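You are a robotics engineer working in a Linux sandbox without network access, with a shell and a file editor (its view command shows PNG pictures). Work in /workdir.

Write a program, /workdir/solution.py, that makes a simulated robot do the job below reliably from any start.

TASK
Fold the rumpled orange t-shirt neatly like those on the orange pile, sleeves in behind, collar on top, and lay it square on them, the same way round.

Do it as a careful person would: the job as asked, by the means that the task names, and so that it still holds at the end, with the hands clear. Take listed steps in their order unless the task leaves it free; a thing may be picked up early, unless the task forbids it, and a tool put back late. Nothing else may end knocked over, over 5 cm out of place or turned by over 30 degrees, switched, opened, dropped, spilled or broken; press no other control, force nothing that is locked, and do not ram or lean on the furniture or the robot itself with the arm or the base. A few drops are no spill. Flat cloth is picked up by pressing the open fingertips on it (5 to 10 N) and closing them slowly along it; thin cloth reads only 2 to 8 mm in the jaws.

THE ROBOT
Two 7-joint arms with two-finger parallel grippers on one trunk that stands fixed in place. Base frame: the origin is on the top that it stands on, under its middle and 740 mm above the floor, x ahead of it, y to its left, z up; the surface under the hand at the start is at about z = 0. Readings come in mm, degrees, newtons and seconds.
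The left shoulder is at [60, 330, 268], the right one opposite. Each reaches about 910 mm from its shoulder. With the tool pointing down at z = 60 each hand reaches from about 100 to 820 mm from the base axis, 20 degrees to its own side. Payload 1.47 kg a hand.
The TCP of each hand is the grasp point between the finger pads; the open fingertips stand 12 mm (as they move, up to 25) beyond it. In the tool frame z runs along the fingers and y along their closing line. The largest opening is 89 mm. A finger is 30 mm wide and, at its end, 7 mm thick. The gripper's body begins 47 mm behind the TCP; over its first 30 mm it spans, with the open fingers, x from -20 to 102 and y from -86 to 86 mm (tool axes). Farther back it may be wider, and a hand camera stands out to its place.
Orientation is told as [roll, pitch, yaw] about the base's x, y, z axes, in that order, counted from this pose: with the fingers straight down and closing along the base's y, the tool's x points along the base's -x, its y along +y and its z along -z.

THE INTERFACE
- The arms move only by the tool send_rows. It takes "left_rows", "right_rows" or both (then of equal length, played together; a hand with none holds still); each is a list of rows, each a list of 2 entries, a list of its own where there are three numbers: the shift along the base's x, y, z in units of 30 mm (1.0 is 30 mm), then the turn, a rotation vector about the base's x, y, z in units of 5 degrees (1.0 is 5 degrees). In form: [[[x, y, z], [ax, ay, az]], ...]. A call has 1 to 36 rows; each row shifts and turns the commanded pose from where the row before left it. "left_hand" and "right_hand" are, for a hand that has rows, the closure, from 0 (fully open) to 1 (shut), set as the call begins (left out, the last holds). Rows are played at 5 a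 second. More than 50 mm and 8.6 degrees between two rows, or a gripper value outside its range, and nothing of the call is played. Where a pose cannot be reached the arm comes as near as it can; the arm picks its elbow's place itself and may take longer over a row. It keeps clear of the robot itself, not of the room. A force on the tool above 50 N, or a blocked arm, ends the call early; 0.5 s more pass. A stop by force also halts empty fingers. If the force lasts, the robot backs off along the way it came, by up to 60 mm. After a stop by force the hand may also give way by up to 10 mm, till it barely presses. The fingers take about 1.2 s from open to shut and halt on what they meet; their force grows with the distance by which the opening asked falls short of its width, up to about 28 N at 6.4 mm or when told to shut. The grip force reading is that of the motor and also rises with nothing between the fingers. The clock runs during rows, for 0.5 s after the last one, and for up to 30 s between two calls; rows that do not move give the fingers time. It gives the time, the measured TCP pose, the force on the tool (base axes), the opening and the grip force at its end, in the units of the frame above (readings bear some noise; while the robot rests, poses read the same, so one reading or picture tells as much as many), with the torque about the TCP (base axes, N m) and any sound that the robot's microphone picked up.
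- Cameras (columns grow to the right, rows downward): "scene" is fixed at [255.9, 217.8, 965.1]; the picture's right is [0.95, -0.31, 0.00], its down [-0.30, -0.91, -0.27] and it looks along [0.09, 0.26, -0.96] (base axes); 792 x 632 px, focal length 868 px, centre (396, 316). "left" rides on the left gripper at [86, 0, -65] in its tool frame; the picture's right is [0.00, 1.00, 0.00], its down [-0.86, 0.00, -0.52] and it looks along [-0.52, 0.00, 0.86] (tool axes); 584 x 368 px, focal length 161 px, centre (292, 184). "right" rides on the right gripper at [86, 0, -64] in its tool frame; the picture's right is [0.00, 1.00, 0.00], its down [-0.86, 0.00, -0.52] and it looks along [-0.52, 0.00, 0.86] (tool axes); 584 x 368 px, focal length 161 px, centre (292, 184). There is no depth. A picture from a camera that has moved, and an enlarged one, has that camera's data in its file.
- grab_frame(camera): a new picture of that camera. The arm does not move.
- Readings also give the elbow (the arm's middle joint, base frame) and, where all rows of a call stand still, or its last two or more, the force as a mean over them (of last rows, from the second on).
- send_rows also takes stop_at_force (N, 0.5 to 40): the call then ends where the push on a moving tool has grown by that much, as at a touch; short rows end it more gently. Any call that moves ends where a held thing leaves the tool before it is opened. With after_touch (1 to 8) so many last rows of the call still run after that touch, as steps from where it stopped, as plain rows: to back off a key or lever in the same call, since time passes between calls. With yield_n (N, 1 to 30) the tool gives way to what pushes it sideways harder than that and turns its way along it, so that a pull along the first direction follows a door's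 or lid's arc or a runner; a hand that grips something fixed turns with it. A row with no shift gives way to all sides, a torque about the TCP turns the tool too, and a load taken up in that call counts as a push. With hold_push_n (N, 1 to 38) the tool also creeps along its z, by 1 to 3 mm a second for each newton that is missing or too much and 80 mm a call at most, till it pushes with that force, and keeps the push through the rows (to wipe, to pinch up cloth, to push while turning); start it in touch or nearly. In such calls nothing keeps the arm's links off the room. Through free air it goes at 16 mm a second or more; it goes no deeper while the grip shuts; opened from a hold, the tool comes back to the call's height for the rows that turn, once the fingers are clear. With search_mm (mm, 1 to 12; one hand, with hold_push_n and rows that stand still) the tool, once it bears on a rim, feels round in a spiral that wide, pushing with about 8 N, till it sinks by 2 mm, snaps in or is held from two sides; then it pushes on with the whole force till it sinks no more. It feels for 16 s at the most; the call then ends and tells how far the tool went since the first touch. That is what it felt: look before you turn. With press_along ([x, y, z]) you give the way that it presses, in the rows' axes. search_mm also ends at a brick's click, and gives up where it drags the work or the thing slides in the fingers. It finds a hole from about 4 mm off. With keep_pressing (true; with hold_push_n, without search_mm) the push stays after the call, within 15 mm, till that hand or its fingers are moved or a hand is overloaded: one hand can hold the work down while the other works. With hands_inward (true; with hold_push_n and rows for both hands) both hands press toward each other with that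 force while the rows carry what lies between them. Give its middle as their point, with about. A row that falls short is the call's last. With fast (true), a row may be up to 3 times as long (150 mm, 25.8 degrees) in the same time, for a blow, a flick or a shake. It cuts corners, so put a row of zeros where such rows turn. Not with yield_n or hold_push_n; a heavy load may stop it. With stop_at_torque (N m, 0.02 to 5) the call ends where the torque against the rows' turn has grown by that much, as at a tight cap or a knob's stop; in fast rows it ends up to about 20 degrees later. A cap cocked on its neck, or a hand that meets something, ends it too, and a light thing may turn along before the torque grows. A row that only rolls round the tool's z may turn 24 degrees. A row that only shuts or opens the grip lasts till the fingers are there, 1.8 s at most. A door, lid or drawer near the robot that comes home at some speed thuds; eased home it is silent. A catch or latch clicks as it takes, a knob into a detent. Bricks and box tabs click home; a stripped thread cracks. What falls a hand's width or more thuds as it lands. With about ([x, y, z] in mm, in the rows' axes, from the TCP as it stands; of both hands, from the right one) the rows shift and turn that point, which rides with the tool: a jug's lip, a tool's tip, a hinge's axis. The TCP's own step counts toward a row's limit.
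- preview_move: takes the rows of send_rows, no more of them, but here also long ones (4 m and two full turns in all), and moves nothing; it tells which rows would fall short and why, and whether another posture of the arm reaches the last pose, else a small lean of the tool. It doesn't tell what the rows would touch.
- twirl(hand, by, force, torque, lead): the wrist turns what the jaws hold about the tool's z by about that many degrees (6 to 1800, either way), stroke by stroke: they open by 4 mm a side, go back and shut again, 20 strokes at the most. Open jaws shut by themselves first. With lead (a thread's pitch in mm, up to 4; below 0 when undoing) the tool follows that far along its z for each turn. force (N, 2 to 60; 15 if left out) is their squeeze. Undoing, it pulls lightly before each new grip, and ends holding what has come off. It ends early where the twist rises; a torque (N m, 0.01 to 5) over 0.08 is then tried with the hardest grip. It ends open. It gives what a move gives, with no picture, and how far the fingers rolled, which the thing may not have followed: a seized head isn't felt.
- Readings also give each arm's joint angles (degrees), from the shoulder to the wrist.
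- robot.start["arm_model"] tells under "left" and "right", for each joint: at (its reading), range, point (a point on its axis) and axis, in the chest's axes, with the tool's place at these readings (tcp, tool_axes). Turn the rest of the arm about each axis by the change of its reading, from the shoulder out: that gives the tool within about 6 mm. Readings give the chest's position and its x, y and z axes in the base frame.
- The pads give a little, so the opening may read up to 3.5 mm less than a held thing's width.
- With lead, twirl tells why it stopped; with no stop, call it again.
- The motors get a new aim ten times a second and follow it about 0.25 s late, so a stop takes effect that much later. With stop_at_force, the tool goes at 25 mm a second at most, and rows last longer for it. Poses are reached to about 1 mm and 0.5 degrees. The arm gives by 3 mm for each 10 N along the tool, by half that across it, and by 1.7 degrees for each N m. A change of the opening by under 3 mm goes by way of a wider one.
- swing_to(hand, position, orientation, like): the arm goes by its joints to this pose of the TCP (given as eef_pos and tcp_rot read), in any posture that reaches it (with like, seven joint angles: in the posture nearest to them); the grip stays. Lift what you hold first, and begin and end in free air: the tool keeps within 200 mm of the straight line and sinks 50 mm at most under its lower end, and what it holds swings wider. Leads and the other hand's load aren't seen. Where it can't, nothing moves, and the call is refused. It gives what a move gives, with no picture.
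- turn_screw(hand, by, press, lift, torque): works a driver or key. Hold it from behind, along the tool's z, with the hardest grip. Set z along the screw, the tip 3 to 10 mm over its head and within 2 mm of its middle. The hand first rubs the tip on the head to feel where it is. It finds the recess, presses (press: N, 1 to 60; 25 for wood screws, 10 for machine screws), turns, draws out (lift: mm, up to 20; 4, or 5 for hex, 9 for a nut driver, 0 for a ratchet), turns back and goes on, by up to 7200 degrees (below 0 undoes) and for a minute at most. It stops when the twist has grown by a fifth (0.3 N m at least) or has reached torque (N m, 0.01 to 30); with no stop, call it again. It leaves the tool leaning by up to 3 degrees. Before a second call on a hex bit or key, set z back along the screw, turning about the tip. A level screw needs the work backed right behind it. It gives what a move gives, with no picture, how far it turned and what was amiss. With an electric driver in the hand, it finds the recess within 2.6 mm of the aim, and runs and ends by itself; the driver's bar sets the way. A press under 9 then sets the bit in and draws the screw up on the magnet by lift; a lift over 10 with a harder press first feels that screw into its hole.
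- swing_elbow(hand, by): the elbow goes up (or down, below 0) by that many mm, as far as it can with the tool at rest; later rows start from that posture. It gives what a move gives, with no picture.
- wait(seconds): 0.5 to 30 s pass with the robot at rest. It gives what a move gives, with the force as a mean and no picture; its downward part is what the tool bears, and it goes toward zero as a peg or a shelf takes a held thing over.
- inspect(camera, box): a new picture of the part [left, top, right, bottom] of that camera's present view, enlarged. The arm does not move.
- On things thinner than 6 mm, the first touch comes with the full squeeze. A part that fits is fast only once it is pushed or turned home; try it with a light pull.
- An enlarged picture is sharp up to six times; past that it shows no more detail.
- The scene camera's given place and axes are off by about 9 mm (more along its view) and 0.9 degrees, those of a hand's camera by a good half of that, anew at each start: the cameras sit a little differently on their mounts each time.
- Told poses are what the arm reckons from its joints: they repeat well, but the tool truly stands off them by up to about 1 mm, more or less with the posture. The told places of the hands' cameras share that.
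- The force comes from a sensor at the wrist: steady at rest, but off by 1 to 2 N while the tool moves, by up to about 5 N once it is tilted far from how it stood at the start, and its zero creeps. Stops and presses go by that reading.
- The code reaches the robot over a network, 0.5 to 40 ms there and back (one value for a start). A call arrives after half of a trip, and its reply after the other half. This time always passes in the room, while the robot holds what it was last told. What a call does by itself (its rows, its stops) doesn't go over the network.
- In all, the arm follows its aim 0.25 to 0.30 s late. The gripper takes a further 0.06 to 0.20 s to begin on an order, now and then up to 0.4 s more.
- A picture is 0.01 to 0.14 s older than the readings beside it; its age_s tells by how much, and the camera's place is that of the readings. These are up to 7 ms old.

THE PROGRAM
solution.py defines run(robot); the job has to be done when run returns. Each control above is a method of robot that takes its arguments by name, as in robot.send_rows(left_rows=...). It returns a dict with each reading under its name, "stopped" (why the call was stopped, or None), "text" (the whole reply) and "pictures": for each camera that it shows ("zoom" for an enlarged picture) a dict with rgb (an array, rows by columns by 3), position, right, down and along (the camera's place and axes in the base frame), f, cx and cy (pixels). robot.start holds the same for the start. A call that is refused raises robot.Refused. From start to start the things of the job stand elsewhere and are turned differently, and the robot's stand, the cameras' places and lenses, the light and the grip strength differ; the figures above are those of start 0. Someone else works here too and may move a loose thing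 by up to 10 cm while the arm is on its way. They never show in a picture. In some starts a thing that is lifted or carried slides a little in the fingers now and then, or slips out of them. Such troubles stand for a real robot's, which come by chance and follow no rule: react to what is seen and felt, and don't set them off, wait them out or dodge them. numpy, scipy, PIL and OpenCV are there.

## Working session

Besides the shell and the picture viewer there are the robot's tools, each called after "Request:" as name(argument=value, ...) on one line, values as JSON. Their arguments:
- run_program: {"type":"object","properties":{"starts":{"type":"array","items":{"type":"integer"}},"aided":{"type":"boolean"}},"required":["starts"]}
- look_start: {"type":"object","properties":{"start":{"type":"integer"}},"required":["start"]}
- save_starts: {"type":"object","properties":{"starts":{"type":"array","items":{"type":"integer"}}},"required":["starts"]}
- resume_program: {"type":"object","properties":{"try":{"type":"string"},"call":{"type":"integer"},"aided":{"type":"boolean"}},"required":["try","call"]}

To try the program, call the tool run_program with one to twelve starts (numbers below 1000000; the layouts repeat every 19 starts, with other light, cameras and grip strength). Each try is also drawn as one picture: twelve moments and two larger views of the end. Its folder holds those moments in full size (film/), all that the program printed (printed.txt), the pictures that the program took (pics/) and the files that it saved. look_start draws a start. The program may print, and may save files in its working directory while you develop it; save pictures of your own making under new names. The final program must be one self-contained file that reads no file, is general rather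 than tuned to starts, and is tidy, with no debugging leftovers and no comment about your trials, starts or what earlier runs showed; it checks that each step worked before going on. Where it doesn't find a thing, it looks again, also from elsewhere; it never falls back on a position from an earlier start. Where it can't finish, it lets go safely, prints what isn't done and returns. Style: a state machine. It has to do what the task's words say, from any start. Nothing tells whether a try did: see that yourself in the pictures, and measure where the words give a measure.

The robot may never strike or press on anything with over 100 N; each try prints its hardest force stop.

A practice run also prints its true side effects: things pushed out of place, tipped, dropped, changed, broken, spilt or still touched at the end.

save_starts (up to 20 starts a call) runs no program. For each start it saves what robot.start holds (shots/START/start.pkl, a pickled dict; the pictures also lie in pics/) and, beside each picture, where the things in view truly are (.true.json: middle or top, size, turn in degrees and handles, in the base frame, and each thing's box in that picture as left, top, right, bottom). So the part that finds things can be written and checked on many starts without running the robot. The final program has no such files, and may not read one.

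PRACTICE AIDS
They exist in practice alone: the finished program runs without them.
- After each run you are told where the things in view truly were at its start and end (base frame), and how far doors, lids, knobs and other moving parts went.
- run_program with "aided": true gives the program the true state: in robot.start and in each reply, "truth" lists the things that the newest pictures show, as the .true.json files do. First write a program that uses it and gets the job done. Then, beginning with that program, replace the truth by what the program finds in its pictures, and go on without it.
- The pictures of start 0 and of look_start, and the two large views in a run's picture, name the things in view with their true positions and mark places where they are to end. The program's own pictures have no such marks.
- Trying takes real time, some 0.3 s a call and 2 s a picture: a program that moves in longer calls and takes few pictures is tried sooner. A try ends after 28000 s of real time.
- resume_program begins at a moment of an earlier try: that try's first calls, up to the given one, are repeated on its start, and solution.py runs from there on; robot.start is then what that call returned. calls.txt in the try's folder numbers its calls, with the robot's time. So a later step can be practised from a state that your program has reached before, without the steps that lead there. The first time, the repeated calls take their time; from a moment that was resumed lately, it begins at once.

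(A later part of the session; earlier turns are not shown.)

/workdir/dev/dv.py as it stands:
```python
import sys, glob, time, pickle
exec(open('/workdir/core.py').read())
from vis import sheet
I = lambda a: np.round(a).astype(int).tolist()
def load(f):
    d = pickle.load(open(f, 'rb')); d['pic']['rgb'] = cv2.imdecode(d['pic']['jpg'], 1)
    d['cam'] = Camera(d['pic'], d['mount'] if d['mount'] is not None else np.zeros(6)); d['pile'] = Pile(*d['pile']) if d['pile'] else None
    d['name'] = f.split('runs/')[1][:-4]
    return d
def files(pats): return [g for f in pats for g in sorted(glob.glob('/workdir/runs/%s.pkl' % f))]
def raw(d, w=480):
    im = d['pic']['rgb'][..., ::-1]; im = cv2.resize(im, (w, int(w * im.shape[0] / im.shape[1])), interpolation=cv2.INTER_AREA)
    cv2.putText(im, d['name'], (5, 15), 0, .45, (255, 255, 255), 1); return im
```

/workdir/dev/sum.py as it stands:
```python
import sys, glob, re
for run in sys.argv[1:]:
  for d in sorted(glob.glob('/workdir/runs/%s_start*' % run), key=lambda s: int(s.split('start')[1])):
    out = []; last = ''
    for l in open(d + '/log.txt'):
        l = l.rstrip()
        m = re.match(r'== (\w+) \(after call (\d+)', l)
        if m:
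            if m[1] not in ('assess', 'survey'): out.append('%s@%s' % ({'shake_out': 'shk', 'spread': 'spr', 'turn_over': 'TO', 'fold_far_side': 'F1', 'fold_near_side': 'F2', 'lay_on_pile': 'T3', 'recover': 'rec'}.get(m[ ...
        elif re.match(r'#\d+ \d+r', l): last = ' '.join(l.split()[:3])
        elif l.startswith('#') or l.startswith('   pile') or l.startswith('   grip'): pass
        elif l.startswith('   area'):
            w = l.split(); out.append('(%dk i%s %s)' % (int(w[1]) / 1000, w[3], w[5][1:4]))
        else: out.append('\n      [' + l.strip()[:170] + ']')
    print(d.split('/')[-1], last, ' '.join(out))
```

```bash
cd /workdir; cat src/a_vision.py
```

```text
"""Fold a rumpled t-shirt like those on the pile and lay it square on them.

The shirt is shaken out and laid flat with its collar to the robot's right, both
sides are folded onto its back, and the strip is folded in half as it is laid on
the pile. Every step starts from a fresh look; what went wrong is spread again.
Lengths are in mm and angles in degrees, in the base frame.
"""
import math
from collections import namedtuple

import cv2
import numpy as np
from scipy.optimize import least_squares, minimize
from scipy.spatial.transform import Rotation

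HANDS = ('left', 'right')
UP = np.array([0., 0., 1.])


# ---------------------------------------------------------------- geometry

def vec(*values):
    return np.array(values, float)


def unit(angle):
    return vec(math.cos(math.radians(angle)), math.sin(math.radians(angle)))


def bearing(v):
    return math.degrees(math.atan2(v[1], v[0]))


def wrap(angle, about=0., period=360.):
    return (angle - about + period / 2) % period - period / 2 + about


def turning(angle):
    return np.column_stack([unit(angle), unit(angle + 90)])


def at(xy, z):
    return vec(xy[0], xy[1], z)


def dist(a, b):
    return float(np.linalg.norm(np.subtract(a, b)))


def densify(corners, spacing):
    """Evenly spaced points round a closed polygon."""
    sides = zip(corners, np.roll(corners, -1, axis=0))
    return np.vstack([np.linspace(a, b, max(1, round(dist(a, b) / spacing)), endpoint=False)
                      for a, b in sides])


def rectangle(centre, angle, length, width):
    corners = vec((1, 1), (-1, 1), (-1, -1), (1, -1)) * (length / 2, width / 2)
    return centre + corners @ turning(angle).T


# ------------------------------------------------------ maps of the table top

MAP_ORIGIN = vec(0, -400)
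MAP_SHAPE = (1320, 720)      # one pixel to the mm; rows run along y


def disc(diameter):
    return cv2.getStructuringElement(cv2.MORPH_ELLIPSE, (diameter, diameter))


def morph(mask, operation, diameter):
    return cv2.morphologyEx(mask.astype(np.uint8), operation, disc(diameter)) > 0


def draw(polygons, cell=1):
    mask = np.zeros((MAP_SHAPE[0] // cell, MAP_SHAPE[1] // cell), np.uint8)
    for polygon in polygons:
        if len(polygon) > 2:
            pixels = (polygon - MAP_ORIGIN - (cell - 1) / 2) / cell
            cv2.fillPoly(mask, [np.round(pixels * 16).astype(np.int32)], 1, shift=4)
    return mask.view(bool)


def sample(grid, points):
    pixels = np.round(points - MAP_ORIGIN).astype(int)
    return grid[np.clip(pixels[..., 1], 0, MAP_SHAPE[0] - 1), np.clip(pixels[..., 0], 0, MAP_SHAPE[1] - 1)]


def points_of(mask):
    return np.argwhere(mask)[:, ::-1] + MAP_ORIGIN


def outlines(mask, least_area):
    """Outer outlines of the mask's blobs, the largest first."""
    found = cv2.findContours(mask.astype(np.uint8), cv2.RETR_EXTERNAL, cv2.CHAIN_APPROX_NONE)[0]
    found = sorted((c for c in found if cv2.contourArea(c) >= least_area), key=cv2.contourArea, reverse=True)
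    return [c[:, 0] + MAP_ORIGIN for c in found]


def depth_in(mask):
    """Distance to the mask's edge: positive inside, negative outside."""
    inner, outer = (cv2.distanceTransform(m.astype(np.uint8), cv2.DIST_L2, 5) for m in (mask, ~mask))
    return np.where(mask, inner - .5, .5 - outer)


class Camera:
    """A picture and where it was taken; mount corrects the told place and axes."""

    def __init__(self, picture, mount=np.zeros(6)):
        axes = np.column_stack([picture['right'], picture['down'], picture['along']])
        self.picture = picture
        self.position = picture['position'] + axes @ mount[:3]
        self.axes = axes @ Rotation.from_rotvec(mount[3:], degrees=True).as_matrix()
        self.lens = vec((picture['f'], 0, picture['cx'] - .5), (0, picture['f'], picture['cy'] - .5), (0, 0, 1))

    def project(self, points):
        rays = (np.asarray(points, float) - self.position) @ self.axes @ self.lens.T
        return rays[..., :2] / np.maximum(rays[..., 2:], 1.)

    def onto(self, points, z):
        """Where the sight lines through the points meet the level z."""
        rays = np.asarray(points, float) - self.position
        return (self.position + rays * (z - self.position[2]) / rays[..., 2:])[..., :2]

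    def plan(self, z):
        """The picture redrawn as a map of the level z."""
        plane = np.column_stack([(1, 0, 0), (0, 1, 0), at(MAP_ORIGIN, z) - self.position])
        return cv2.warpPerspective(self.picture['rgb'], self.lens @ self.axes.T @ plane, MAP_SHAPE[::-1],
                                   flags=cv2.INTER_LINEAR | cv2.WARP_INVERSE_MAP)


class View:
    """What a camera shows of one level, sorted by colour."""

    def __init__(self, camera, z):
        self.camera, self.z = camera, z
        r, g, b = cv2.split(cv2.GaussianBlur(camera.plan(z), (0, 0), 1).astype(np.float32))
        hue = (g - b) / np.maximum(r - b, 1)
        self.seen = morph(r + g + b > 0, cv2.MORPH_ERODE, 9)
        self.table = (g > 1.05 * r) & (g > 1.05 * b) & (g > 35)
        self.red = morph((r > 1.5 * g) & (hue < .22) & (r > 45), cv2.MORPH_OPEN, 7)
        self.orange = morph((r - g > .22 * r) & (r - b > .45 * r) & (hue > .24) & (hue < .56) & (r > 40),
                            cv2.MORPH_OPEN, 5)
        self.cloth = draw(outlines(morph(self.orange, cv2.MORPH_CLOSE, 5), 300))
        self.paleness = b / np.maximum(r, 1)
        self.ink = morph(self.cloth, cv2.MORPH_ERODE, 9) & (self.paleness > .5) & (r > g) & (r > 110)


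# ------------------------------------------------------------------ the pile

Pile = namedtuple('Pile', 'centre angle length width top ink')
Pile.__doc__ = 'angle points from the collar to the fold; ink is the print, in the axes of the pile.'


def edge_bearing(outline, guess):
    """Bearing of a rectangle's sides, from the parts of its outline that run straight."""
    chords = np.roll(outline, -60, axis=0) - outline
    bearings = wrap(np.degrees(np.arctan2(chords[:, 1], chords[:, 0])), guess, 90)
    return float(np.median(bearings[abs(bearings - guess) < 12])) if (abs(bearings - guess) < 12).any() else guess


def find_pile(view):
    """The most rectangular orange thing that shows a whole print."""
    best, best_fill = None, .85
    for outline in outlines(view.cloth, 25000):
        blob = draw([outline])
        ink, body = points_of(view.ink & blob), points_of(blob)
        if len(ink) < 600:
            continue
        angle = bearing(np.linalg.eigh(np.cov(ink.T))[1][:, 0])
        if (ink.mean(0) - body.mean(0)) @ unit(angle) < 0:
            angle += 180
        angle = wrap(edge_bearing(outline, angle))
        low, high = np.percentile(body @ turning(angle), [3, 97], axis=0)
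        length, width = (high - low) / .94
        fill = len(body) / (length * width)
        if fill > best_fill and 160 < width < 300 and 180 < length < 330:
            centre = turning(angle) @ vec((low[0] + high[0]) / 2, ink.mean(0) @ unit(angle + 90))
            best = Pile(centre, angle, length, width, view.z, (ink - centre) @ turning(angle))
            best_fill = fill
    return best


def print_of(pile):
    return pile.centre + pile.ink @ turning(pile.angle).T


def print_middle(view, pile):
    """The weighted middle of the pile's print, to a fraction of a mm."""
    near = morph(draw([cv2.convexHull(np.float32(print_of(pile)))[:, 0]]), cv2.MORPH_DILATE, 17)
    near &= morph(view.cloth, cv2.MORPH_ERODE, 9)
    weights = np.clip((view.paleness[near] - np.median(view.paleness[near]) - .08) / .4, 0, 1)
    return at(weights @ points_of(near) / weights.sum(), view.z)


def pile_shadow(pile, view, margin):
    """The part of the view's map that the pile hides."""
    corners = rectangle(pile.centre, pile.angle, pile.length + 2 * margin, pile.width + 2 * margin)
    box = [at(corner, z) for corner in corners for z in (0, pile.top)]
    return draw([cv2.convexHull(view.camera.onto(box, view.z).astype(np.float32))[:, 0]])


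def match_print(pile, view, reach, turn):
    """Where the view shows the pile's print: the pile as it would then lie, and how well that fits."""
    picture = cv2.GaussianBlur(view.ink.astype(np.float32), (0, 0), 2.5)
    half = int(np.abs(pile.ink).max()) + 30
    picture = cv2.copyMakeBorder(picture, *[half + reach] * 4, cv2.BORDER_CONSTANT)
    x, y = np.round(pile.centre - MAP_ORIGIN).astype(int)
    window = picture[y:y + 2 * (half + reach) + 1, x:x + 2 * (half + reach) + 1]
    best = (pile, 0.)
    for angle in pile.angle + np.arange(-turn, turn + 1, 1.5):
        pattern = np.zeros((2 * half + 1, 2 * half + 1), np.float32)
        columns, rows = np.round(pile.ink @ turning(angle).T + half).astype(int).T
        pattern[rows, columns] = 1
        scores = cv2.matchTemplate(window, cv2.GaussianBlur(pattern, (0, 0), 2.5), cv2.TM_CCORR_NORMED)
        _, score, _, place = cv2.minMaxLoc(scores)
        if score > best[1]:
            best = (pile._replace(centre=vec(x, y) + MAP_ORIGIN + place - reach, angle=angle), score)
    return best


def calibrate(sightings):
    """The camera's mount and the height of a mark, from sightings (camera, mark) made from all sides."""
    def errors(unknown):
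        misses = [Camera(camera.picture, unknown[:6]).project(unknown[6:]) - camera.project(mark)
                  for camera, mark in sightings]
        scales = [[dist(camera.position, mark) / camera.picture['f']] for camera, mark in sightings]
        return np.concatenate([(np.array(misses) * scales).ravel() / .6, unknown[:3] / 3, unknown[3:6] / .35])
    solution = least_squares(errors, vec(*np.zeros(6), *sightings[0][1]), loss='soft_l1', f_scale=2).x
    return solution[:6], float(solution[8])


# ------------------------------------------------------------------ the shirt
# The flat shirt has its own axes: u across from the middle, v from the collar to the hem.

HALF_WIDTH, LENGTH = 177., 486.
NECK, SHOULDER_SEAM = vec(58, 0), vec(150, 38)
SLEEVE_TIP, HEM_CORNER = vec(268, 112), vec(HALF_WIDTH, LENGTH)
HALF_OUTLINE = vec((20, 19), (38, 14), (50, 7), NECK, (72, 8), SHOULDER_SEAM, SLEEVE_TIP, (215, 204),
                   (HALF_WIDTH, 194), HEM_CORNER)
OUTLINE = densify(np.vstack([HALF_OUTLINE, HALF_OUTLINE[::-1] * (-1, 1)]), 5)
MIDDLE = vec(0, 225)
CHEST = vec(0, 150)
CELL = 3


class Pose:
    """A shirt lying with one straight fold at most: x, y, angle, fold angle, fold distance, two shrinkages."""
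    STEP = vec(12, 12, 5, 8, 15, .04, .04)

    def __init__(self, values):
        self.values = np.asarray(values, float)
        self.angle, self.normal, self.fold = self.values[2], unit(self.values[3]), self.values[4]

    def beyond(self, points):
        return (points - MIDDLE) @ self.normal - self.fold

    def place(self, points):
        folded = points - MIDDLE - 2 * np.maximum(self.beyond(points), 0)[..., None] * self.normal
        return self.values[:2] + (folded * (1 - self.values[5:])) @ turning(self.angle).T

    def layers(self):
        placed, over = self.place(OUTLINE), self.beyond(OUTLINE) > 0
        return placed[~over], placed[over]

    def covered(self, point):
        """Whether another part of the shirt lies on or under this point."""
        beyond = self.beyond(point)
        other = self.layers()[0 if beyond > 0 else 1].astype(np.float32)
        return abs(beyond) > 55 and len(other) > 2 and cv2.pointPolygonTest(other, self.place(point), True) > -12


def radial_profile(points, centre):
    offsets = points - centre
    bins = (np.degrees(np.arctan2(offsets[:, 1], offsets[:, 0])) // 6).astype(int) % 60
    profile = np.zeros(60)
    np.maximum.at(profile, bins, np.hypot(*offsets.T))
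    return profile


def fold_catalogue():
    """Folded shapes with their centroids and radial profiles, to start the fit from."""
    folds = [(angle, fold) for angle in range(0, 360, 12) for fold in range(0, 260, 35)]
    entries = []
    for angle, fold in folds:
        layers = Pose((360, 260, 0, angle, fold, 0, 0)).layers()
        if len(layers[1]) > 15 or not entries or fold == 245 and angle == 0:
            centroid = np.argwhere(draw(layers, CELL)).mean(0)[::-1] * CELL + MAP_ORIGIN
            entries.append((angle, fold, vec(360, 260) - centroid, radial_profile(np.vstack(layers), centroid)))
    return entries


class Shirt:
    """The loose shirt as one view shows it."""

    def __init__(self, view, outline, hidden):
        self.outline, self.mask = outline, draw([outline])
        self.ink = points_of(view.ink & self.mask)
        self.centre = points_of(self.mask).mean(0)
        self.area = int(self.mask.sum())
        self.depth = depth_in(self.mask)
        self.hidden = morph(hidden, cv2.MORPH_DILATE, 9)
        self.pose, self.fit = None, 0.

    def recognise(self, catalogue):
        """Fit the folded pattern to the outline; fit is their overlap, from 0 to 1."""
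        def coarse(mask):
            return cv2.resize(mask.astype(np.float32), None, fx=1 / CELL, fy=1 / CELL, interpolation=cv2.INTER_AREA)
        inside = coarse(morph(self.mask, cv2.MORPH_DILATE, 3))
        outside = (1 - inside) * (1 - coarse(self.hidden))
        total = inside.sum()

        def misfit(values):
            mask = draw(Pose(values).layers(), CELL).view(np.uint8)
            count = cv2.countNonZero(mask)
            overlap = cv2.mean(inside, mask)[0] * count / (total + cv2.mean(outside, mask)[0] * count)
            return 1 - overlap + .8 * (values[5:] ** 2).sum() + 8 * (np.minimum(values[5:], 0) ** 2).sum()

        def refine(values, evaluations):
            simplex = values + np.vstack([np.zeros(7), np.diag(Pose.STEP)])
            found = minimize(misfit, values, method='Nelder-Mead',
                             options={'initial_simplex': simplex, 'maxfev': evaluations})
            return found.fun, found.x

        seen = radial_profile(self.outline, self.centre)
        turned = np.array([np.roll(seen, -k) for k in range(60)]) / seen.mean()
        guesses = []
        for angle, fold, offset, profile in catalogue:
            gaps = np.abs(turned - profile / profile.mean()).mean(1)
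            dips = np.flatnonzero((gaps <= np.roll(gaps, 1)) & (gaps <= np.roll(gaps, -1)))
            for k in dips[np.argsort(gaps[dips])[:2]]:
                values = vec(*(self.centre + turning(6 * k) @ offset), 6 * k, angle, fold, .03, .03)
                guesses.append((misfit(values), values))
        for keep, evaluations in ((24, 70), (7, 200), (2, 350)):
            guesses = [refine(values, evaluations) for _, values in sorted(guesses, key=lambda g: g[0])[:keep]]
        cost, values = min(guesses, key=lambda g: g[0])
        self.pose, self.fit = Pose(values), 1 - cost

    def snap(self, points, pivot, reach=40, turn=15):
        """Shift and turn the points onto the outline: gives that move, and the mean miss that is left."""
        shifts = np.mgrid[-reach:reach + 1:2, -reach:reach + 1:2].reshape(2, -1).T
        best = (np.inf,)
        for angle in np.arange(-turn, turn + 1, 2.5):
            tried = pivot + (points - pivot) @ turning(angle).T + shifts[:, None]
            misses = np.where(sample(self.hidden, tried), 3, np.minimum(abs(sample(self.depth, tried)), 12)).mean(1)
            costs = misses + np.hypot(*shifts.T) / 60 + abs(angle) / 40
            k = int(np.argmin(costs))
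            if costs[k] < best[0]:
                best = (costs[k], angle, shifts[k], misses[k])
        _, angle, shift, miss = best
        return (lambda p: pivot + (p - pivot) @ turning(angle).T + shift), float(miss)

    def local(self, mark, radius):
        """A map from the pattern to the table that holds near the mark, and its mean miss."""
        near = OUTLINE[np.hypot(*(OUTLINE - mark).T) < radius]
        near = near[(self.pose.beyond(near) > 0) == (self.pose.beyond(mark) > 0)]
        move, miss = self.snap(self.pose.place(near), self.pose.place(mark))
        return (lambda p: move(self.pose.place(p))), miss

    def corner(self, guess, outward, reach=60):
        """The point of the outline near the guess that lies farthest in that direction."""
        gaps = np.hypot(*(self.outline - guess).T)
        near = self.outline[gaps < max(reach, gaps.min() + 15)]
        return near[np.argmax(near @ outward)]

    def within(self, point, depth):
        """The nearest place that lies that deep inside the outline."""
        inner = points_of(self.depth >= min(depth, self.depth.max()))
        return inner[np.argmin(np.hypot(*(inner - point).T))]
```

```bash
cd /workdir; ls dev runs; cd dev; python3 sum.py 026; cat fin.py; cat ov.py
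```

```text
dev:
crop.py
dbg1.py
dv.py
e1.py
e10.py
e11.py
e12.py
e13.py
e14.py
e15.py
e16.py
e17.py
e2.py
e3.py
e4.py
e5.py
e6.py
e7.py
e8.py
e9.py
elbow_test.py
f1err.py
fin.py
fit_test.py
gap.py
kin.py
land.py
lib.py
m2.py
m3.py
mk.sh
mock.py
ov.py
ov2.py
pile_test.py
raw.py
show.py
sum.py
t3mock.py
vis.py
wrap.py

runs:
002_start17
003_start0
004_start0
004_start1
005_start0
005_start1
006_start0
006_start1
006_start2
006_start3
007_start0
007_start1
007_start2
008_start2
009_start2
010_start2
011_start2
012_start2
013_start2
014_start2
015_start2
016_start2
017_start2
018_start2
019_start2
020_start2
021_start2
022_start2
023_start4
023_start5
023_start6
024_start4
024_start5
024_start6
024_start7
025_start0
025_start1
025_start12
025_start2
025_start3
025_start4
025_start5
025_start8
026_start0
026_start1
026_start10
026_start12
026_start2
026_start3
026_start4
026_start5
026_start6
026_start7
026_start8
026_start9
026_start0 #116 1560r 256.2s (29k i204 .00) shk@29 shk@40 spr@47 (105k i1306 .94) TO@58 (139k i2586 .94) TO@71 (151k i0 .97) TO@82 (152k i2110 .97) F1@93 F2@101 
      [strip angle 98.6 wav 1.7 collar 92.6 miss 3.0 len 483 widths [313, 344, 284, 285, 282, 282]] 
      [! stopped in row 3 (left hand): the arm was blocked (arm near the other arm); the commanded pose is now the measured one] 
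      [fold_near_side: the right hand fell short: stopped in row 3 (left hand): the arm was blocked (arm near the other arm); the commanded pose is now the measured one] rec@108 (139k i0 .97) 
      [Not done: the shirt does not lie neatly folded on the pile (too many steps went wrong).]
026_start1 #130 1804r 307.8s (30k i245 .00) shk@29 shk@40 spr@47 (113k i1406 .94) TO@58 (135k i1511 .97) TO@70 (154k i0 .96) TO@81 (158k i2517 .97) F1@92 F2@100 
      [strip angle 96.3 wav 2.0 collar 95.4 miss 3.3 len 501 widths [298, 343, 293, 283, 290, 291]] T3@111 
      [strip angle 96.6 wav 2.5 collar 101.2 miss 3.4 len 492 widths [193, 189, 187, 187, 189, 189]] check@128 
      [The shirt lies folded on the pile.]
026_start2 #118 1698r 261.6s (30k i227 .00) shk@29 shk@40 spr@47 (103k i1227 .94) TO@58 (143k i2872 .91) TO@72 
      [turn_over: the cloth slipped from the right hand] rec@78 (45k i28 .00) shk@83 spr@92 (120k i3056 .93) TO@103 (159k i2921 .96) 
      [Not done: the shirt does not lie neatly folded on the pile (too many steps went wrong).]
026_start3 #125 1715r 271.7s (28k i235 .00) shk@29 shk@40 spr@47 (97k i324 .93) TO@58 (136k i2279 .94) TO@70 
      [! stopped in row 5 (left hand): the held thing left the tool; the commanded pose is now the measured one] 
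      [turn_over: the cloth slipped from the left hand] rec@76 (62k i245 .00) shk@83 spr@98 (101k i2257 .92) TO@111 (130k i0 .89) 
      [Not done: the shirt does not lie neatly folded on the pile (too many steps went wrong).]
026_start4 #135 2035r 324.1s (30k i181 .00) shk@31 shk@42 shk@53 spr@60 (95k i517 .91) TO@75 (134k i0 .93) TO@86 
      [! stopped in row 11 (right hand): the held thing left the tool; the commanded pose is now the measured one] 
      [turn_over: the cloth slipped from the right hand] rec@92 (57k i0 .00) shk@97 spr@106 (90k i0 .92) shk@117 
      [Not done: the shirt does not lie neatly folded on the pile (too many steps went wrong).]
026_start5 #131 1884r 297.2s (30k i331 .00) shk@31 shk@42 spr@49 (99k i272 .92) TO@60 (133k i1667 .91) TO@73 (127k i0 .95) TO@84 (155k i3119 .95) F1@95 F2@103 
      [strip angle 103.9 wav 1.4 collar 101.0 miss 1.5 len 490 widths [310, 341, 288, 284, 283, 281]] T3@112 
      [strip angle 105.0 wav 1.8 collar 108.4 miss 2.0 len 489 widths [208, 206, 207, 206, 209, 211]] check@129 
      [The shirt lies folded on the pile.]
026_start6 #112 1512r 246.8s (31k i200 .00) shk@33 shk@44 spr@51 (108k i220 .94) TO@62 (167k i2019 .97) F1@74 F2@82 
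      [strip angle 93.7 wav 1.2 collar 106.8 miss 2.1 len 502 widths [314, 352, 297, 286, 287, 292]] T3@91 
      [strip angle 94.5 wav 2.4 collar 108.6 miss 2.2 len 494 widths [211, 208, 212, 205, 198, 201]] check@109 
      [The shirt lies folded on the pile.]
026_start7 #123 1596r 264.0s (31k i211 .00) shk@33 shk@44 spr@51 (83k i544 .92) shk@62 spr@69 (121k i1467 .96) TO@84 (154k i0 .96) TO@96 (163k i2791 .97) F1@107 F2@115 
      [strip angle 97.1 wav 3.5 collar 118.9 miss 1.7 len 498 widths [316, 350, 302, 297, 296, 293]] 
      [fold_near_side: the collar is not in the middle] rec@118 
      [Not done: the shirt does not lie neatly folded on the pile (too many steps went wrong).]
026_start8 #117 1657r 259.6s (30k i257 .00) shk@29 shk@40 spr@47 (115k i2999 .93) TO@58 (137k i1317 .97) TO@70 (144k i0 .94) TO@81 (150k i2878 .96) F1@92 F2@100 
      [strip angle 96.3 wav 2.1 collar 90.8 miss 2.9 len 491 widths [301, 339, 285, 287, 287, 286]] T3@109 
      [strip angle 96.0 wav 3.2 collar 99.1 miss 3.1 len 483 widths [204, 199, 196, 192, 189, 178]] 
      [lay_on_pile: the strip is 178 to 204 mm wide] rec@112 
      [Not done: the shirt does not lie neatly folded on the pile (too many steps went wrong).]
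026_start9 #120 1875r 278.7s (29k i238 .00) shk@29 shk@40 spr@47 (121k i2633 .93) TO@58 (134k i897 .95) shk@70 spr@77 (64k i0 .00) shk@88 spr@95 (99k i243 .95) TO@106 (96k i0 .94) 
      [Not done: the shirt does not lie neatly folded on the pile (too many steps went wrong).]
026_start10 #113 1552r 243.5s (30k i209 .00) shk@29 shk@40 spr@47 (96k i594 .92) TO@58 (140k i2112 .93) TO@72 (150k i2845 .97) F1@83 F2@91 
      [strip angle 99.8 wav 2.2 collar 112.7 miss 2.1 len 493 widths [305, 319, 292, 292, 291, 287]] 
      [fold_near_side: the near sleeve is not spread] rec@94 (140k i0 .95) TO@99 (154k i2355 .97) 
      [Not done: the shirt does not lie neatly folded on the pile (too many steps went wrong).]
026_start12 #116 1553r 252.3s (30k i156 .00) shk@31 shk@44 spr@51 (104k i614 .93) TO@64 (148k i2145 .94) TO@80 (149k i0 .96) TO@91 (154k i2182 .97) F1@102 
      [fold_far_side: the right hand caught no cloth] rec@105 (153k i2263 .97) F1@110 
      [fold_far_side: the right hand caught no cloth] 
      [Not done: the shirt does not lie neatly folded on the pile (too many steps went wrong).]
from dv import *
def pile_ortho(d, T, z, half=200, res=.6):
    ang = T['yaw'] - 90; c = vec(*T['centre'][:2])
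    g = np.arange(-half, half, res); S, U = np.meshgrid(g, g, indexing='ij')
    P = c + S[..., None] * unit(ang) + U[..., None] * unit(ang + 90)
    uv = d['cam'].project(np.dstack([P, np.full(S.shape, z)])).astype('f4')
    im = cv2.remap(d['pic']['rgb'], uv[..., 0], uv[..., 1], cv2.INTER_CUBIC)[..., ::-1].copy()
    Q = lambda s, u: (int((u + half) / res), int((s + half) / res))
    cv2.rectangle(im, Q(-122, -107.5), Q(122, 107.5), (255, 255, 0), 1)
    loc = lambda p: ((vec(*p[:2]) - c) @ turning(ang))
    out = ''
    for t in d['truth'] or []:
        if t['name'] == 'orange t-shirt':
            for n, p in zip(('H', 'H', 'S', 'S', 'N'), t['own_corners'] + [t['neck']]):
                cv2.circle(im, Q(*loc(p)), 3, (255, 255, 255), -1); cv2.putText(im, n, Q(*loc(p)), 0, .6, (255, 255, 255), 2); out += ' %s%s' % (n, I([*loc(p), p[2]]))
            out += ' box ' + str(I([loc(p) for p in t['corners']])) + ' top %d' % t['top_z']
    cv2.putText(im, d['name'], (5, 15), 0, .5, (255, 255, 255), 1)
    return im, out
def top_truth(f):
    for g in sorted(glob.glob(f.rsplit('/', 1)[0] + '/*.pkl'))[::-1] + sorted(glob.glob('/workdir/runs/02[56]_start%d/*survey_right.pkl' % (int(f.split('_start')[1].split('/')[0]) % 19))):
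        tr = [t for t in pickle.load(open(g, 'rb'))['truth'] or [] if t['name'].startswith('folded') and t['centre'][2] > 30]
        if tr: return tr[0]
if __name__ == '__main__':
    ims = []
    for f in files(sys.argv[3:]):
        d = load(f); T = top_truth(f); p = d['pile']
        if T is None: T = {'yaw': p.angle + 91.3, 'centre': p.centre + (0, 4.5)}
        im, out = pile_ortho(d, T, 62, 185, float(sys.argv[2])); ims.append(im)
        print(d['name'], 'pile est', I((p.centre - T['centre'][:2]) @ turning(T['yaw'] - 90)), round(p.angle - T['yaw'] + 90, 1), round(p.top), out)
    sheet(ims, int(sys.argv[1]), '/workdir/pics/b.jpg')
from dv import *
_cat = []
def job_of(d):
    j = Job.__new__(Job); j.pile, j.table_edge, j.axis = d['pile'], d['edge'], d['axis']
    if not _cat: _cat.extend(fold_catalogue())
    j.catalogue = _cat
    j.shirt, v = j.find_shirt(d['cam']); j.clearance = -depth_in(v.red)
    return j, v
def overlay(d, j, view, fit=True, x0=130, x1=680, y0=130, y1=850, scale=1, marks=()):
    im = view.camera.plan(view.z)[..., ::-1].transpose(1, 0, 2).copy()
    P = lambda p: np.round((np.asarray(p)[..., :2] - MAP_ORIGIN)[..., ::-1]).astype(np.int32)
    s = j.shirt
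    if s is not None and s.pose is not None and fit:
        for l, c in zip(s.pose.layers(), ((255, 255, 0), (255, 0, 255))):
            if len(l) > 2: cv2.polylines(im, [P(l)], True, c, 1)
    for t in d['truth'] or []:
        if t['name'] == 'orange t-shirt':
            for n, p in zip(('H', 'H', 'S', 'S', 'N'), t['own_corners'] + [t['neck']]):
                cv2.circle(im, tuple(P(p).tolist()), 3, (255, 255, 255), -1); cv2.putText(im, n, tuple((P(p) + 5).tolist()), 0, .6, (255, 255, 255), 2)
    for p in marks: cv2.circle(im, tuple(P(p).tolist()), 6, (255, 0, 0), 2)
    for x in range(0, 720, 100):
        for y in range(-400, 920, 100): cv2.drawMarker(im, (y + 400, x), (0, 255, 255), cv2.MARKER_CROSS, 6, 1)
    im = im[x0:x1, y0 + 400:y1 + 400].copy()
    if scale != 1: im = cv2.resize(im, None, fx=scale, fy=scale, interpolation=cv2.INTER_AREA)
    cv2.putText(im, d['name'] + (' %.3f' % s.fit if s is not None else ''), (5, 15), 0, .5, (255, 255, 255), 1)
    return im
if __name__ == '__main__':
    ims = []
    for f in files(sys.argv[3:]):
        d = load(f); j, v = job_of(d)
        if j.shirt is None or j.shirt.area < 40000 and 'assess' in f: continue
        if j.shirt.area > 75000 and 'shake' not in f: j.shirt.recognise(j.catalogue)
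        ims.append(overlay(d, j, v, scale=float(sys.argv[2])))
    sheet(ims, int(sys.argv[1]), '/workdir/pics/b.jpg')
```

```bash
cd /workdir/dev; python3 fin.py 3 0.7 '026_start*/*check_right'; cat dv.py; ls ../runs/026_start5 | head -80; cat ../runs/026_start5/printed.txt | tail -30
```

```text
026_start1/131_check_right pile est [-1, -5] -2.2 49  H[-159, -90, 11] H[-145, 79, 33] S[10, -35, 59] S[79, -110, 75] N[-107, -11, 63] box [[90, -151], [86, 112], [-141, 121], [-169, -109]] top 88
026_start5/132_check_right pile est [-1, -5] -1.5 48  H[-144, -17, 28] H[-146, 57, 37] S[7, 81, 59] S[-22, -54, 60] N[-98, -1, 61] box [[89, -95], [100, 97], [-142, 107], [-148, -76]] top 91
026_start6/113_check_right pile est [0, -6] -1.1 48  H[-155, -100, 24] H[-147, 18, 21] S[1, 85, 53] S[-4, -96, 60] N[-103, -27, 57] box [[89, 83], [-151, 72], [-150, -131], [90, -127]] top 82
import sys, glob, time, pickle
exec(open('/workdir/core.py').read())
from vis import sheet
I = lambda a: np.round(a).astype(int).tolist()
def load(f):
    d = pickle.load(open(f, 'rb')); d['pic']['rgb'] = cv2.imdecode(d['pic']['jpg'], 1)
    d['cam'] = Camera(d['pic'], d['mount'] if d['mount'] is not None else np.zeros(6)); d['pile'] = Pile(*d['pile']) if d['pile'] else None
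    d['name'] = f.split('runs/')[1][:-4]
    return d
def files(pats): return [g for f in pats for g in sorted(glob.glob('/workdir/runs/%s.pkl' % f))]
def raw(d, w=480):
    im = d['pic']['rgb'][..., ::-1]; im = cv2.resize(im, (w, int(w * im.shape[0] / im.shape[1])), interpolation=cv2.INTER_AREA)
    cv2.putText(im, d['name'], (5, 15), 0, .45, (255, 255, 255), 1); return im
003_survey_right.pkl
005_survey_right.pkl
007_survey_right.pkl
009_survey_right.pkl
011_survey_right.pkl
013_survey_left.pkl
018_survey_left.pkl
020_survey_left.pkl
022_survey_left.pkl
024_survey_left.pkl
027_survey_right.pkl
028_survey_left.pkl
030_assess_right.pkl
031_assess_left.pkl
038_shake_out_right.pkl
049_shake_out_right.pkl
059_assess_right.pkl
060_assess_left.pkl
072_assess_right.pkl
073_assess_left.pkl
083_assess_right.pkl
084_assess_left.pkl
094_assess_right.pkl
095_assess_left.pkl
105_fold_near_side_right.pkl
106_fold_near_side_left.pkl
114_lay_on_pile_right.pkl
115_lay_on_pile_left.pkl
122_lay_on_pile_left.pkl
132_check_right.pkl
calls.txt
film
film.png
job.pk
log.txt
pics
printed.txt
solution.py
```

View /workdir/pics/b.jpg

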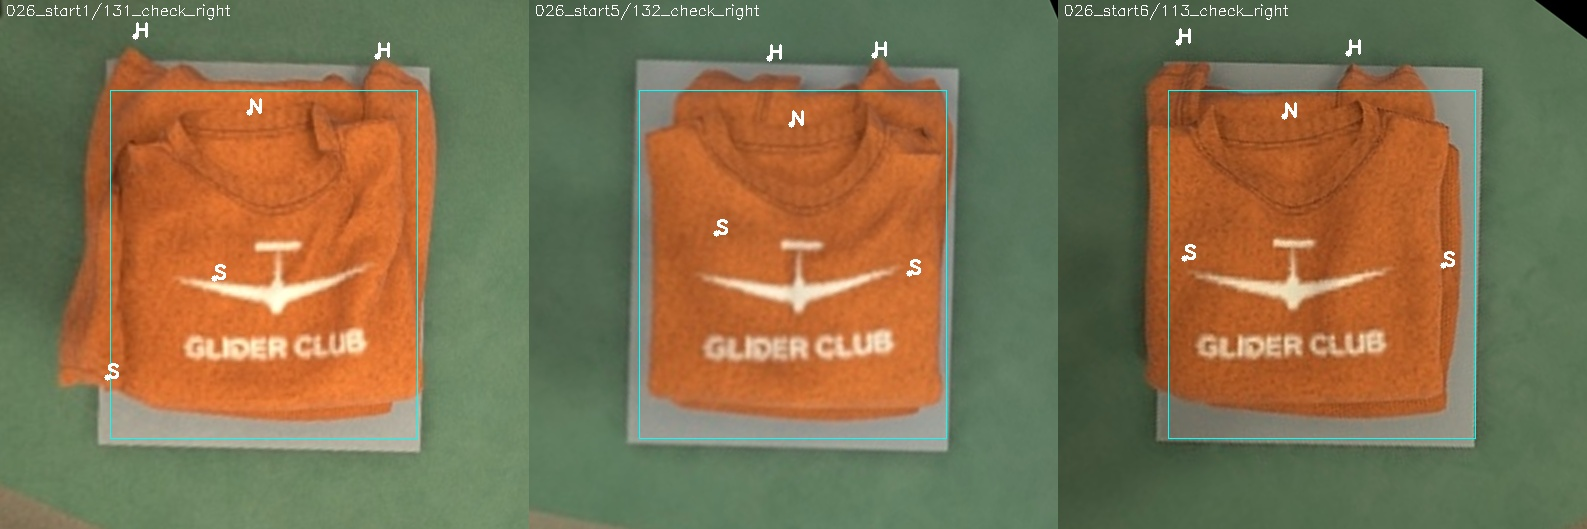

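```bash
cd /workdir/runs; grep -h -B1 -A2 "stop_at_force" 026_start*/log.txt | grep -v "^--" | grep "stop_at_force" | cut -c1-200 | head -70; echo; sed -n '/== turn_over (after call 72)/,/== recover/p' 026_start2/log.txt;  sed -n '/== turn_over (after call 86)/,/== recover/p' 026_start4/log.txt; sed -n '/== turn_over (after call 70)/,/== recover/p' 026_start3/log.txt
```

```text
#52 644r 111.3s | L [186, 653, 404] F[0.3, -1.1, -0.3] w4.8 ex-22 | R [226, 187, 397] F[0.2, 1.5, -0.4] w3.6 ex100 stop_at_force
#64 856r 141.0s | L [172, 614, 432] F[0.4, -1.9, -0.4] w4.0 ex-57 | R [212, 247, 434] F[-0.1, 2.1, 0.0] w2.9 ex107 stop_at_force
#76 1070r 171.0s | L [180, 650, 429] F[0.0, -1.5, -0.2] w3.2 ex-4 | R [212, 228, 431] F[0.0, 1.4, -0.1] w4.0 ex98 stop_at_force
#87 1241r 198.5s | L [181, 650, 431] F[0.0, -1.3, -0.1] w4.0 ex-2 | R [213, 228, 431] F[-0.1, 1.4, -0.3] w4.0 ex112 stop_at_force
#98 1442r 226.7s | L [164, 635, 430] F[0.3, -1.2, -0.3] w4.8 ex-15 | R [214, 193, 431] F[-0.2, 1.2, -0.1] w3.6 ex12 stop_at_force
#52 595r 111.7s | L [187, 652, 403] F[0.4, -1.0, -0.5] w4.4 ex-22 | R [229, 189, 396] F[0.2, 1.2, -0.3] w7.3 ex106 stop_at_force
#64 833r 145.4s | L [199, 607, 433] F[0.2, -1.3, -0.2] w3.9 ex-47 | R [213, 226, 436] F[0.0, 1.1, -0.3] w2.3 ex111 stop_at_force
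#75 1040r 175.0s | L [182, 610, 430] F[0.2, -0.7, -0.1] w3.1 ex-38 | R [212, 213, 431] F[0.2, 0.6, -0.3] w3.6 ex102 stop_at_force
#86 1187r 201.6s | L [195, 640, 430] F[0.2, -1.5, 0.1] w3.1 ex-18 | R [211, 209, 431] F[0.3, 1.1, 0.0] w2.9 ex101 stop_at_force
#97 1395r 230.8s | L [180, 646, 431] F[0.3, -1.5, 0.2] w4.4 ex-18 | R [213, 192, 430] F[0.2, 1.2, -0.2] w4.4 ex113 stop_at_force
#52 666r 109.0s | L [186, 650, 403] F[0.0, -1.6, -0.4] w6.8 ex-32 | R [227, 196, 397] F[0.2, 1.4, -0.7] w3.6 ex100 stop_at_force
#66 912r 140.2s | L [148, 589, 434] F[0.1, -1.3, -0.3] w3.2 ex-44 | R [216, 224, 436] F[0.0, 1.1, -1.2] w2.5 ex113 stop_at_force
#77 1115r 169.9s | L [224, 670, 427] F[-0.2, -1.2, -0.2] w3.6 ex11 | R [213, 243, 430] F[0.3, 1.2, -1.4] w4.4 ex8 stop_at_force
#88 1297r 198.2s | L [150, 633, 431] F[0.3, -1.7, -0.5] w4.4 ex-40 | R [215, 192, 429] F[-0.3, 1.6, -1.6] w3.6 ex37 stop_at_force
#104 1475r 227.3s | L [225, 675, 430] F[0.3, -1.6, -0.2] w3.2 ex19 | R [208, 237, 430] F[0.3, 0.8, -1.3] w3.6 ex54 stop_at_force
#58 642r 114.1s | L [183, 655, 404] F[-0.2, -1.4, -0.4] w5.5 ex-37 | R [223, 188, 397] F[-0.2, 1.3, -0.3] w3.7 ex102 stop_at_force
#72 867r 145.2s | L [174, 621, 434] F[-0.1, -1.8, -0.3] w3.9 ex-49 | R [211, 267, 435] F[-0.8, 2.1, -0.6] w2.8 ex109 stop_at_force
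#85 1089r 177.0s | L [151, 674, 430] F[-0.3, -1.1, -0.1] w2.3 ex1 | R [214, 223, 431] F[-0.6, 0.6, -0.3] w2.8 ex96 stop_at_force
#96 1297r 207.1s | L [151, 669, 429] F[-0.5, -1.7, -0.4] w3.9 ex0 | R [213, 235, 431] F[-0.7, 1.3, -0.5] w3.9 ex114 stop_at_force
#52 590r 105.7s | L [184, 657, 403] F[0.4, -1.1, 0.1] w5.3 ex-28 | R [226, 184, 400] F[0.1, 1.4, -0.1] w3.2 ex93 stop_at_force
#66 797r 136.4s | L [135, 583, 434] F[0.9, -0.9, 0.1] w3.2 ex-46 | R [218, 224, 436] F[0.3, 1.1, 0.3] w2.3 ex100 stop_at_force
#77 1009r 166.0s | L [227, 655, 428] F[0.4, 0.0, -0.1] w6.4 ex3 | R [212, 264, 432] F[0.7, 0.3, 0.8] w0.0 ex130 stop_at_force
#97 1445r 214.7s | L [186, 640, 402] F[0.5, -1.1, -0.1] w2.8 ex-3 | R [226, 204, 403] F[0.7, 1.4, 0.1] w2.8 ex6 stop_at_force
#109 1638r 245.8s | L [136, 588, 434] F[0.5, -0.9, 0.0] w3.2 ex-30 | R [217, 219, 436] F[0.5, 1.5, 0.0] w2.8 ex11 stop_at_force
#52 654r 109.2s | L [188, 652, 403] F[0.2, -1.3, -0.4] w6.9 ex47 | R [231, 191, 397] F[0.2, 1.1, -0.4] w3.2 ex95 stop_at_force
#64 936r 142.6s | L [198, 582, 433] F[0.0, -1.0, -0.3] w3.2 ex13 | R [214, 231, 435] F[0.5, 0.7, -0.3] w3.7 ex117 stop_at_force
#75 1134r 171.5s | L [197, 628, 429] F[0.0, 0.3, -0.4] w0.0 ex29 | R [214, 221, 430] F[0.8, -0.1, -0.3] w3.7 ex134 stop_at_force
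#105 1522r 226.9s | L [189, 642, 402] F[0.0, -1.3, -0.3] w2.3 ex-39 | R [229, 200, 399] F[-0.1, 1.4, -0.1] w3.9 ex54 stop_at_force
#116 1670r 256.3s | L [197, 632, 428] F[0.1, -1.2, -0.2] w3.7 ex-43 | R [214, 214, 428] F[0.4, 1.3, -0.6] w3.9 ex65 stop_at_force
#69 990r 153.0s | L [186, 640, 402] F[-0.1, -1.2, -0.5] w4.9 ex-20 | R [224, 204, 397] F[-0.3, 0.7, -0.8] w6.8 ex91 stop_at_force
#80 1226r 183.9s | L [226, 689, 428] F[-0.2, -1.3, -0.4] w4.1 ex32 | R [210, 239, 429] F[-0.3, 0.6, -0.9] w6.5 ex96 stop_at_force
#91 1459r 215.6s | L [226, 693, 428] F[-0.3, -0.1, -0.7] w4.1 ex36 | R [213, 235, 434] F[-0.1, -0.6, -0.2] w0.3 ex105 stop_at_force
#111 1782r 266.1s | L [187, 631, 403] F[0.0, -1.3, -0.2] w3.5 ex-1 | R [225, 214, 399] F[0.2, 0.9, -0.4] w3.5 ex42 stop_at_force
#54 785r 116.2s | L [191, 665, 403] F[0.0, -0.9, -0.2] w5.1 ex-25 | R [233, 176, 396] F[0.5, 0.9, -0.6] w3.9 ex83 stop_at_force
#66 1016r 145.9s | L [178, 623, 433] F[0.0, -1.5, -0.5] w4.5 ex-60 | R [216, 259, 436] F[0.1, 2.3, -0.5] w2.7 ex96 stop_at_force
#78 1200r 171.4s | L [176, 633, 429] F[0.6, -5.6, -0.6] w3.3 ex-23 | R [213, 263, 432] F[-0.1, 6.0, -0.4] w4.8 ex103 stop_at_force
#89 1372r 195.8s | L [140, 597, 430] F[0.5, -1.1, -0.5] w3.3 ex-33 | R [225, 225, 431] F[0.3, 1.4, -0.5] w3.9 ex110 stop_at_force
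#100 1565r 225.7s | L [130, 628, 429] F[0.3, -1.0, -0.6] w3.6 ex-29 | R [227, 195, 432] F[0.0, 1.7, -0.5] w4.5 ex123 stop_at_force
#56 601r 114.1s | L [188, 659, 403] F[-0.1, -1.0, -0.2] w6.1 ex10 | R [227, 182, 397] F[0.2, 0.9, -0.5] w4.1 ex99 stop_at_force
#68 818r 144.3s | L [199, 590, 432] F[0.1, -1.0, -0.3] w2.9 ex-23 | R [214, 222, 436] F[0.4, 0.8, -0.7] w2.3 ex105 stop_at_force
#79 1011r 173.2s | L [180, 644, 430] F[0.3, -1.6, -0.6] w3.5 ex-3 | R [213, 195, 431] F[-0.1, 1.6, -0.7] w3.5 ex94 stop_at_force
#56 620r 111.7s | L [190, 628, 403] F[0.6, -1.1, 0.2] w5.1 ex6 | R [226, 214, 397] F[-0.3, 1.4, -0.3] w7.5 ex104 stop_at_force
#74 979r 158.5s | L [184, 699, 403] F[0.9, -1.3, 0.1] w2.1 ex27 | R [231, 138, 398] F[-0.2, 1.6, -0.2] w4.5 ex135 stop_at_force
#90 1157r 192.4s | L [195, 632, 429] F[0.7, -0.7, -0.1] w2.4 ex-20 | R [212, 218, 428] F[-0.3, 1.2, -0.5] w2.4 ex44 stop_at_force
#101 1326r 218.1s | L [194, 646, 431] F[0.9, -1.4, 0.1] w2.7 ex-7 | R [212, 204, 430] F[-0.2, 1.7, -0.3] w3.6 ex54 stop_at_force
#112 1527r 246.9s | L [180, 646, 430] F[0.8, -1.0, 0.1] w3.9 ex-11 | R [213, 191, 432] F[-0.3, 1.5, -0.3] w3.6 ex65 stop_at_force
#52 622r 107.9s | L [193, 641, 404] F[0.2, -0.8, -0.3] w4.0 ex-28 | R [232, 201, 398] F[-0.1, 0.4, -0.9] w6.0 ex92 stop_at_force
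#64 885r 142.5s | L [188, 625, 432] F[0.0, -1.7, -0.5] w3.2 ex-44 | R [217, 237, 435] F[0.2, 1.2, -0.9] w2.8 ex104 stop_at_force
#75 1077r 167.4s | L [176, 602, 429] F[0.1, -1.5, -0.3] w3.2 ex-48 | R [216, 224, 430] F[-0.4, 1.1, -0.8] w4.4 ex111 stop_at_force
#86 1280r 195.5s | L [200, 650, 431] F[0.0, -1.1, -0.3] w4.0 ex-11 | R [215, 230, 430] F[-0.1, 0.8, -0.9] w4.8 ex8 stop_at_force
#97 1497r 224.8s | L [184, 644, 429] F[-0.2, -1.5, -0.4] w4.0 ex-15 | R [217, 194, 430] F[-0.1, 1.4, -1.1] w4.0 ex30 stop_at_force
#52 629r 108.3s | L [187, 657, 404] F[0.2, -1.6, -0.2] w3.9 ex-13 | R [229, 186, 396] F[-0.9, 1.5, 0.1] w3.9 ex85 stop_at_force
#64 904r 142.4s | L [186, 625, 433] F[0.5, -1.4, 0.1] w3.9 ex-34 | R [212, 252, 436] F[-0.5, 1.8, 0.0] w3.1 ex93 stop_at_force
#82 1351r 192.7s | L [189, 637, 403] F[0.0, -1.7, -0.2] w3.9 ex-33 | R [227, 207, 398] F[-0.8, 1.1, -0.5] w6.2 ex121 stop_at_force
#100 1702r 239.6s | L [187, 663, 404] F[0.3, -1.5, 0.2] w2.3 ex-24 | R [228, 179, 398] F[-0.6, 1.6, -1.1] w4.3 ex20 stop_at_force
#111 1809r 262.5s | L [210, 654, 429] F[0.1, -2.0, -0.3] w5.9 ex-19 | R [211, 251, 430] F[-0.6, 1.6, 0.0] w3.5 ex32 stop_at_force

== turn_over (after call 72)
   grip [[505, 279], [510, 647], [142, 53], [164, 468]] 89
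#73 885r 153.3s | L [510, 647, 32] F[0.6, 0.4, 0.5] w38.0 ex232 | R [506, 281, 35] F[1.1, -0.2, 1.3] w37.5 ex293 
#74 898r 154.8s | L [511, 648, 27] F[-0.9, -0.8, 5.1] w38.4 ex235 | R [506, 283, 31] F[0.8, -0.8, 4.0] w37.5 ex292 hold_push_n
#75 954r 160.4s | L [511, 649, 28] F[-0.5, -0.4, 7.1] w6.4 ex233 | R [506, 285, 31] F[0.5, 0.0, 5.7] w6.9 ex292 hold_push_n
#76 995r 164.8s | L [226, 648, 429] F[0.4, -0.3, 0.0] w6.4 ex-1 | R [213, 272, 431] F[0.9, 0.7, 0.2] w6.9 ex133 
#77 1009r 166.0s | L [227, 655, 428] F[0.4, 0.0, -0.1] w6.4 ex3 | R [212, 264, 432] F[0.7, 0.3, 0.8] w0.0 ex130 stop_at_force
#78 1065r 171.4s | L [569, 625, 36] F[0.6, 0.4, 0.3] w6.4 ex258 | R [557, 245, 38] F[0.9, 0.2, 1.0] w0.0 ex294 
turn_over: the cloth slipped from the right hand
== recover (after call 78)
== turn_over (after call 86)
   grip [[410, 245], [288, 626], [142, 53], [164, 468]] 108
#87 1327r 202.5s | L [287, 626, 32] F[-0.1, -0.1, 0.0] w38.3 ex113 | R [410, 246, 33] F[0.8, 0.8, 2.1] w38.3 ex245 
#88 1343r 204.0s | L [289, 627, 26] F[0.1, -1.3, 6.0] w38.9 ex118 | R [410, 245, 33] F[0.2, 0.3, 5.8] w38.3 ex245 hold_push_n
#89 1407r 209.6s | L [289, 628, 27] F[-0.1, -1.1, 8.2] w5.7 ex118 | R [409, 245, 34] F[-2.5, -1.4, 5.4] w1.9 ex245 hold_push_n
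#90 1438r 212.9s | L [225, 651, 429] F[-0.2, -0.3, -0.4] w4.9 ex9 | R [214, 276, 433] F[-0.2, -0.4, -0.5] w1.6 ex127 
#91 1459r 215.6s | L [226, 693, 428] F[-0.3, -0.1, -0.7] w4.1 ex36 | R [213, 235, 434] F[-0.1, -0.6, -0.2] w0.3 ex105 stop_at_force
     ! stopped in row 11 (right hand): the held thing left the tool; the commanded pose is now the measured one
#92 1519r 220.9s | L [572, 696, 36] F[-0.4, -0.2, 0.8] w3.5 ex268 | R [558, 248, 37] F[-0.2, -0.3, -0.4] w0.3 ex289 
turn_over: the cloth slipped from the right hand
== recover (after call 92)
== turn_over (after call 70)
   grip [[512, 200], [571, 478], [142, 53], [164, 468]] 78
#71 1014r 159.1s | L [571, 478, 31] F[-0.1, 0.0, -0.2] w37.5 ex221 | R [513, 205, 34] F[0.5, -0.3, 0.6] w38.0 ex288 
#72 1028r 160.6s | L [572, 478, 26] F[-1.6, -0.6, 6.9] w38.4 ex223 | R [514, 206, 28] F[-0.6, -0.9, 6.6] w38.4 ex290 hold_push_n
#73 1084r 166.2s | L [572, 479, 27] F[-1.0, -0.5, 6.5] w4.4 ex222 | R [514, 206, 28] F[-0.2, 1.1, 6.0] w3.7 ex288 hold_push_n
#74 1118r 170.0s | L [198, 608, 428] F[0.6, -12.5, -0.5] w4.4 ex25 | R [210, 240, 430] F[-0.4, 12.8, -0.5] w3.7 ex141 
#75 1134r 171.5s | L [197, 628, 429] F[0.0, 0.3, -0.4] w0.0 ex29 | R [214, 221, 430] F[0.8, -0.1, -0.3] w3.7 ex134 stop_at_force
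     ! stopped in row 5 (left hand): the held thing left the tool; the commanded pose is now the measured one
#76 1180r 176.9s | L [562, 632, 36] F[0.0, 0.0, -0.2] w0.0 ex224 | R [576, 232, 38] F[0.5, 0.0, -0.1] w3.7 ex311 
turn_over: the cloth slipped from the left hand
== recover (after call 76)
```

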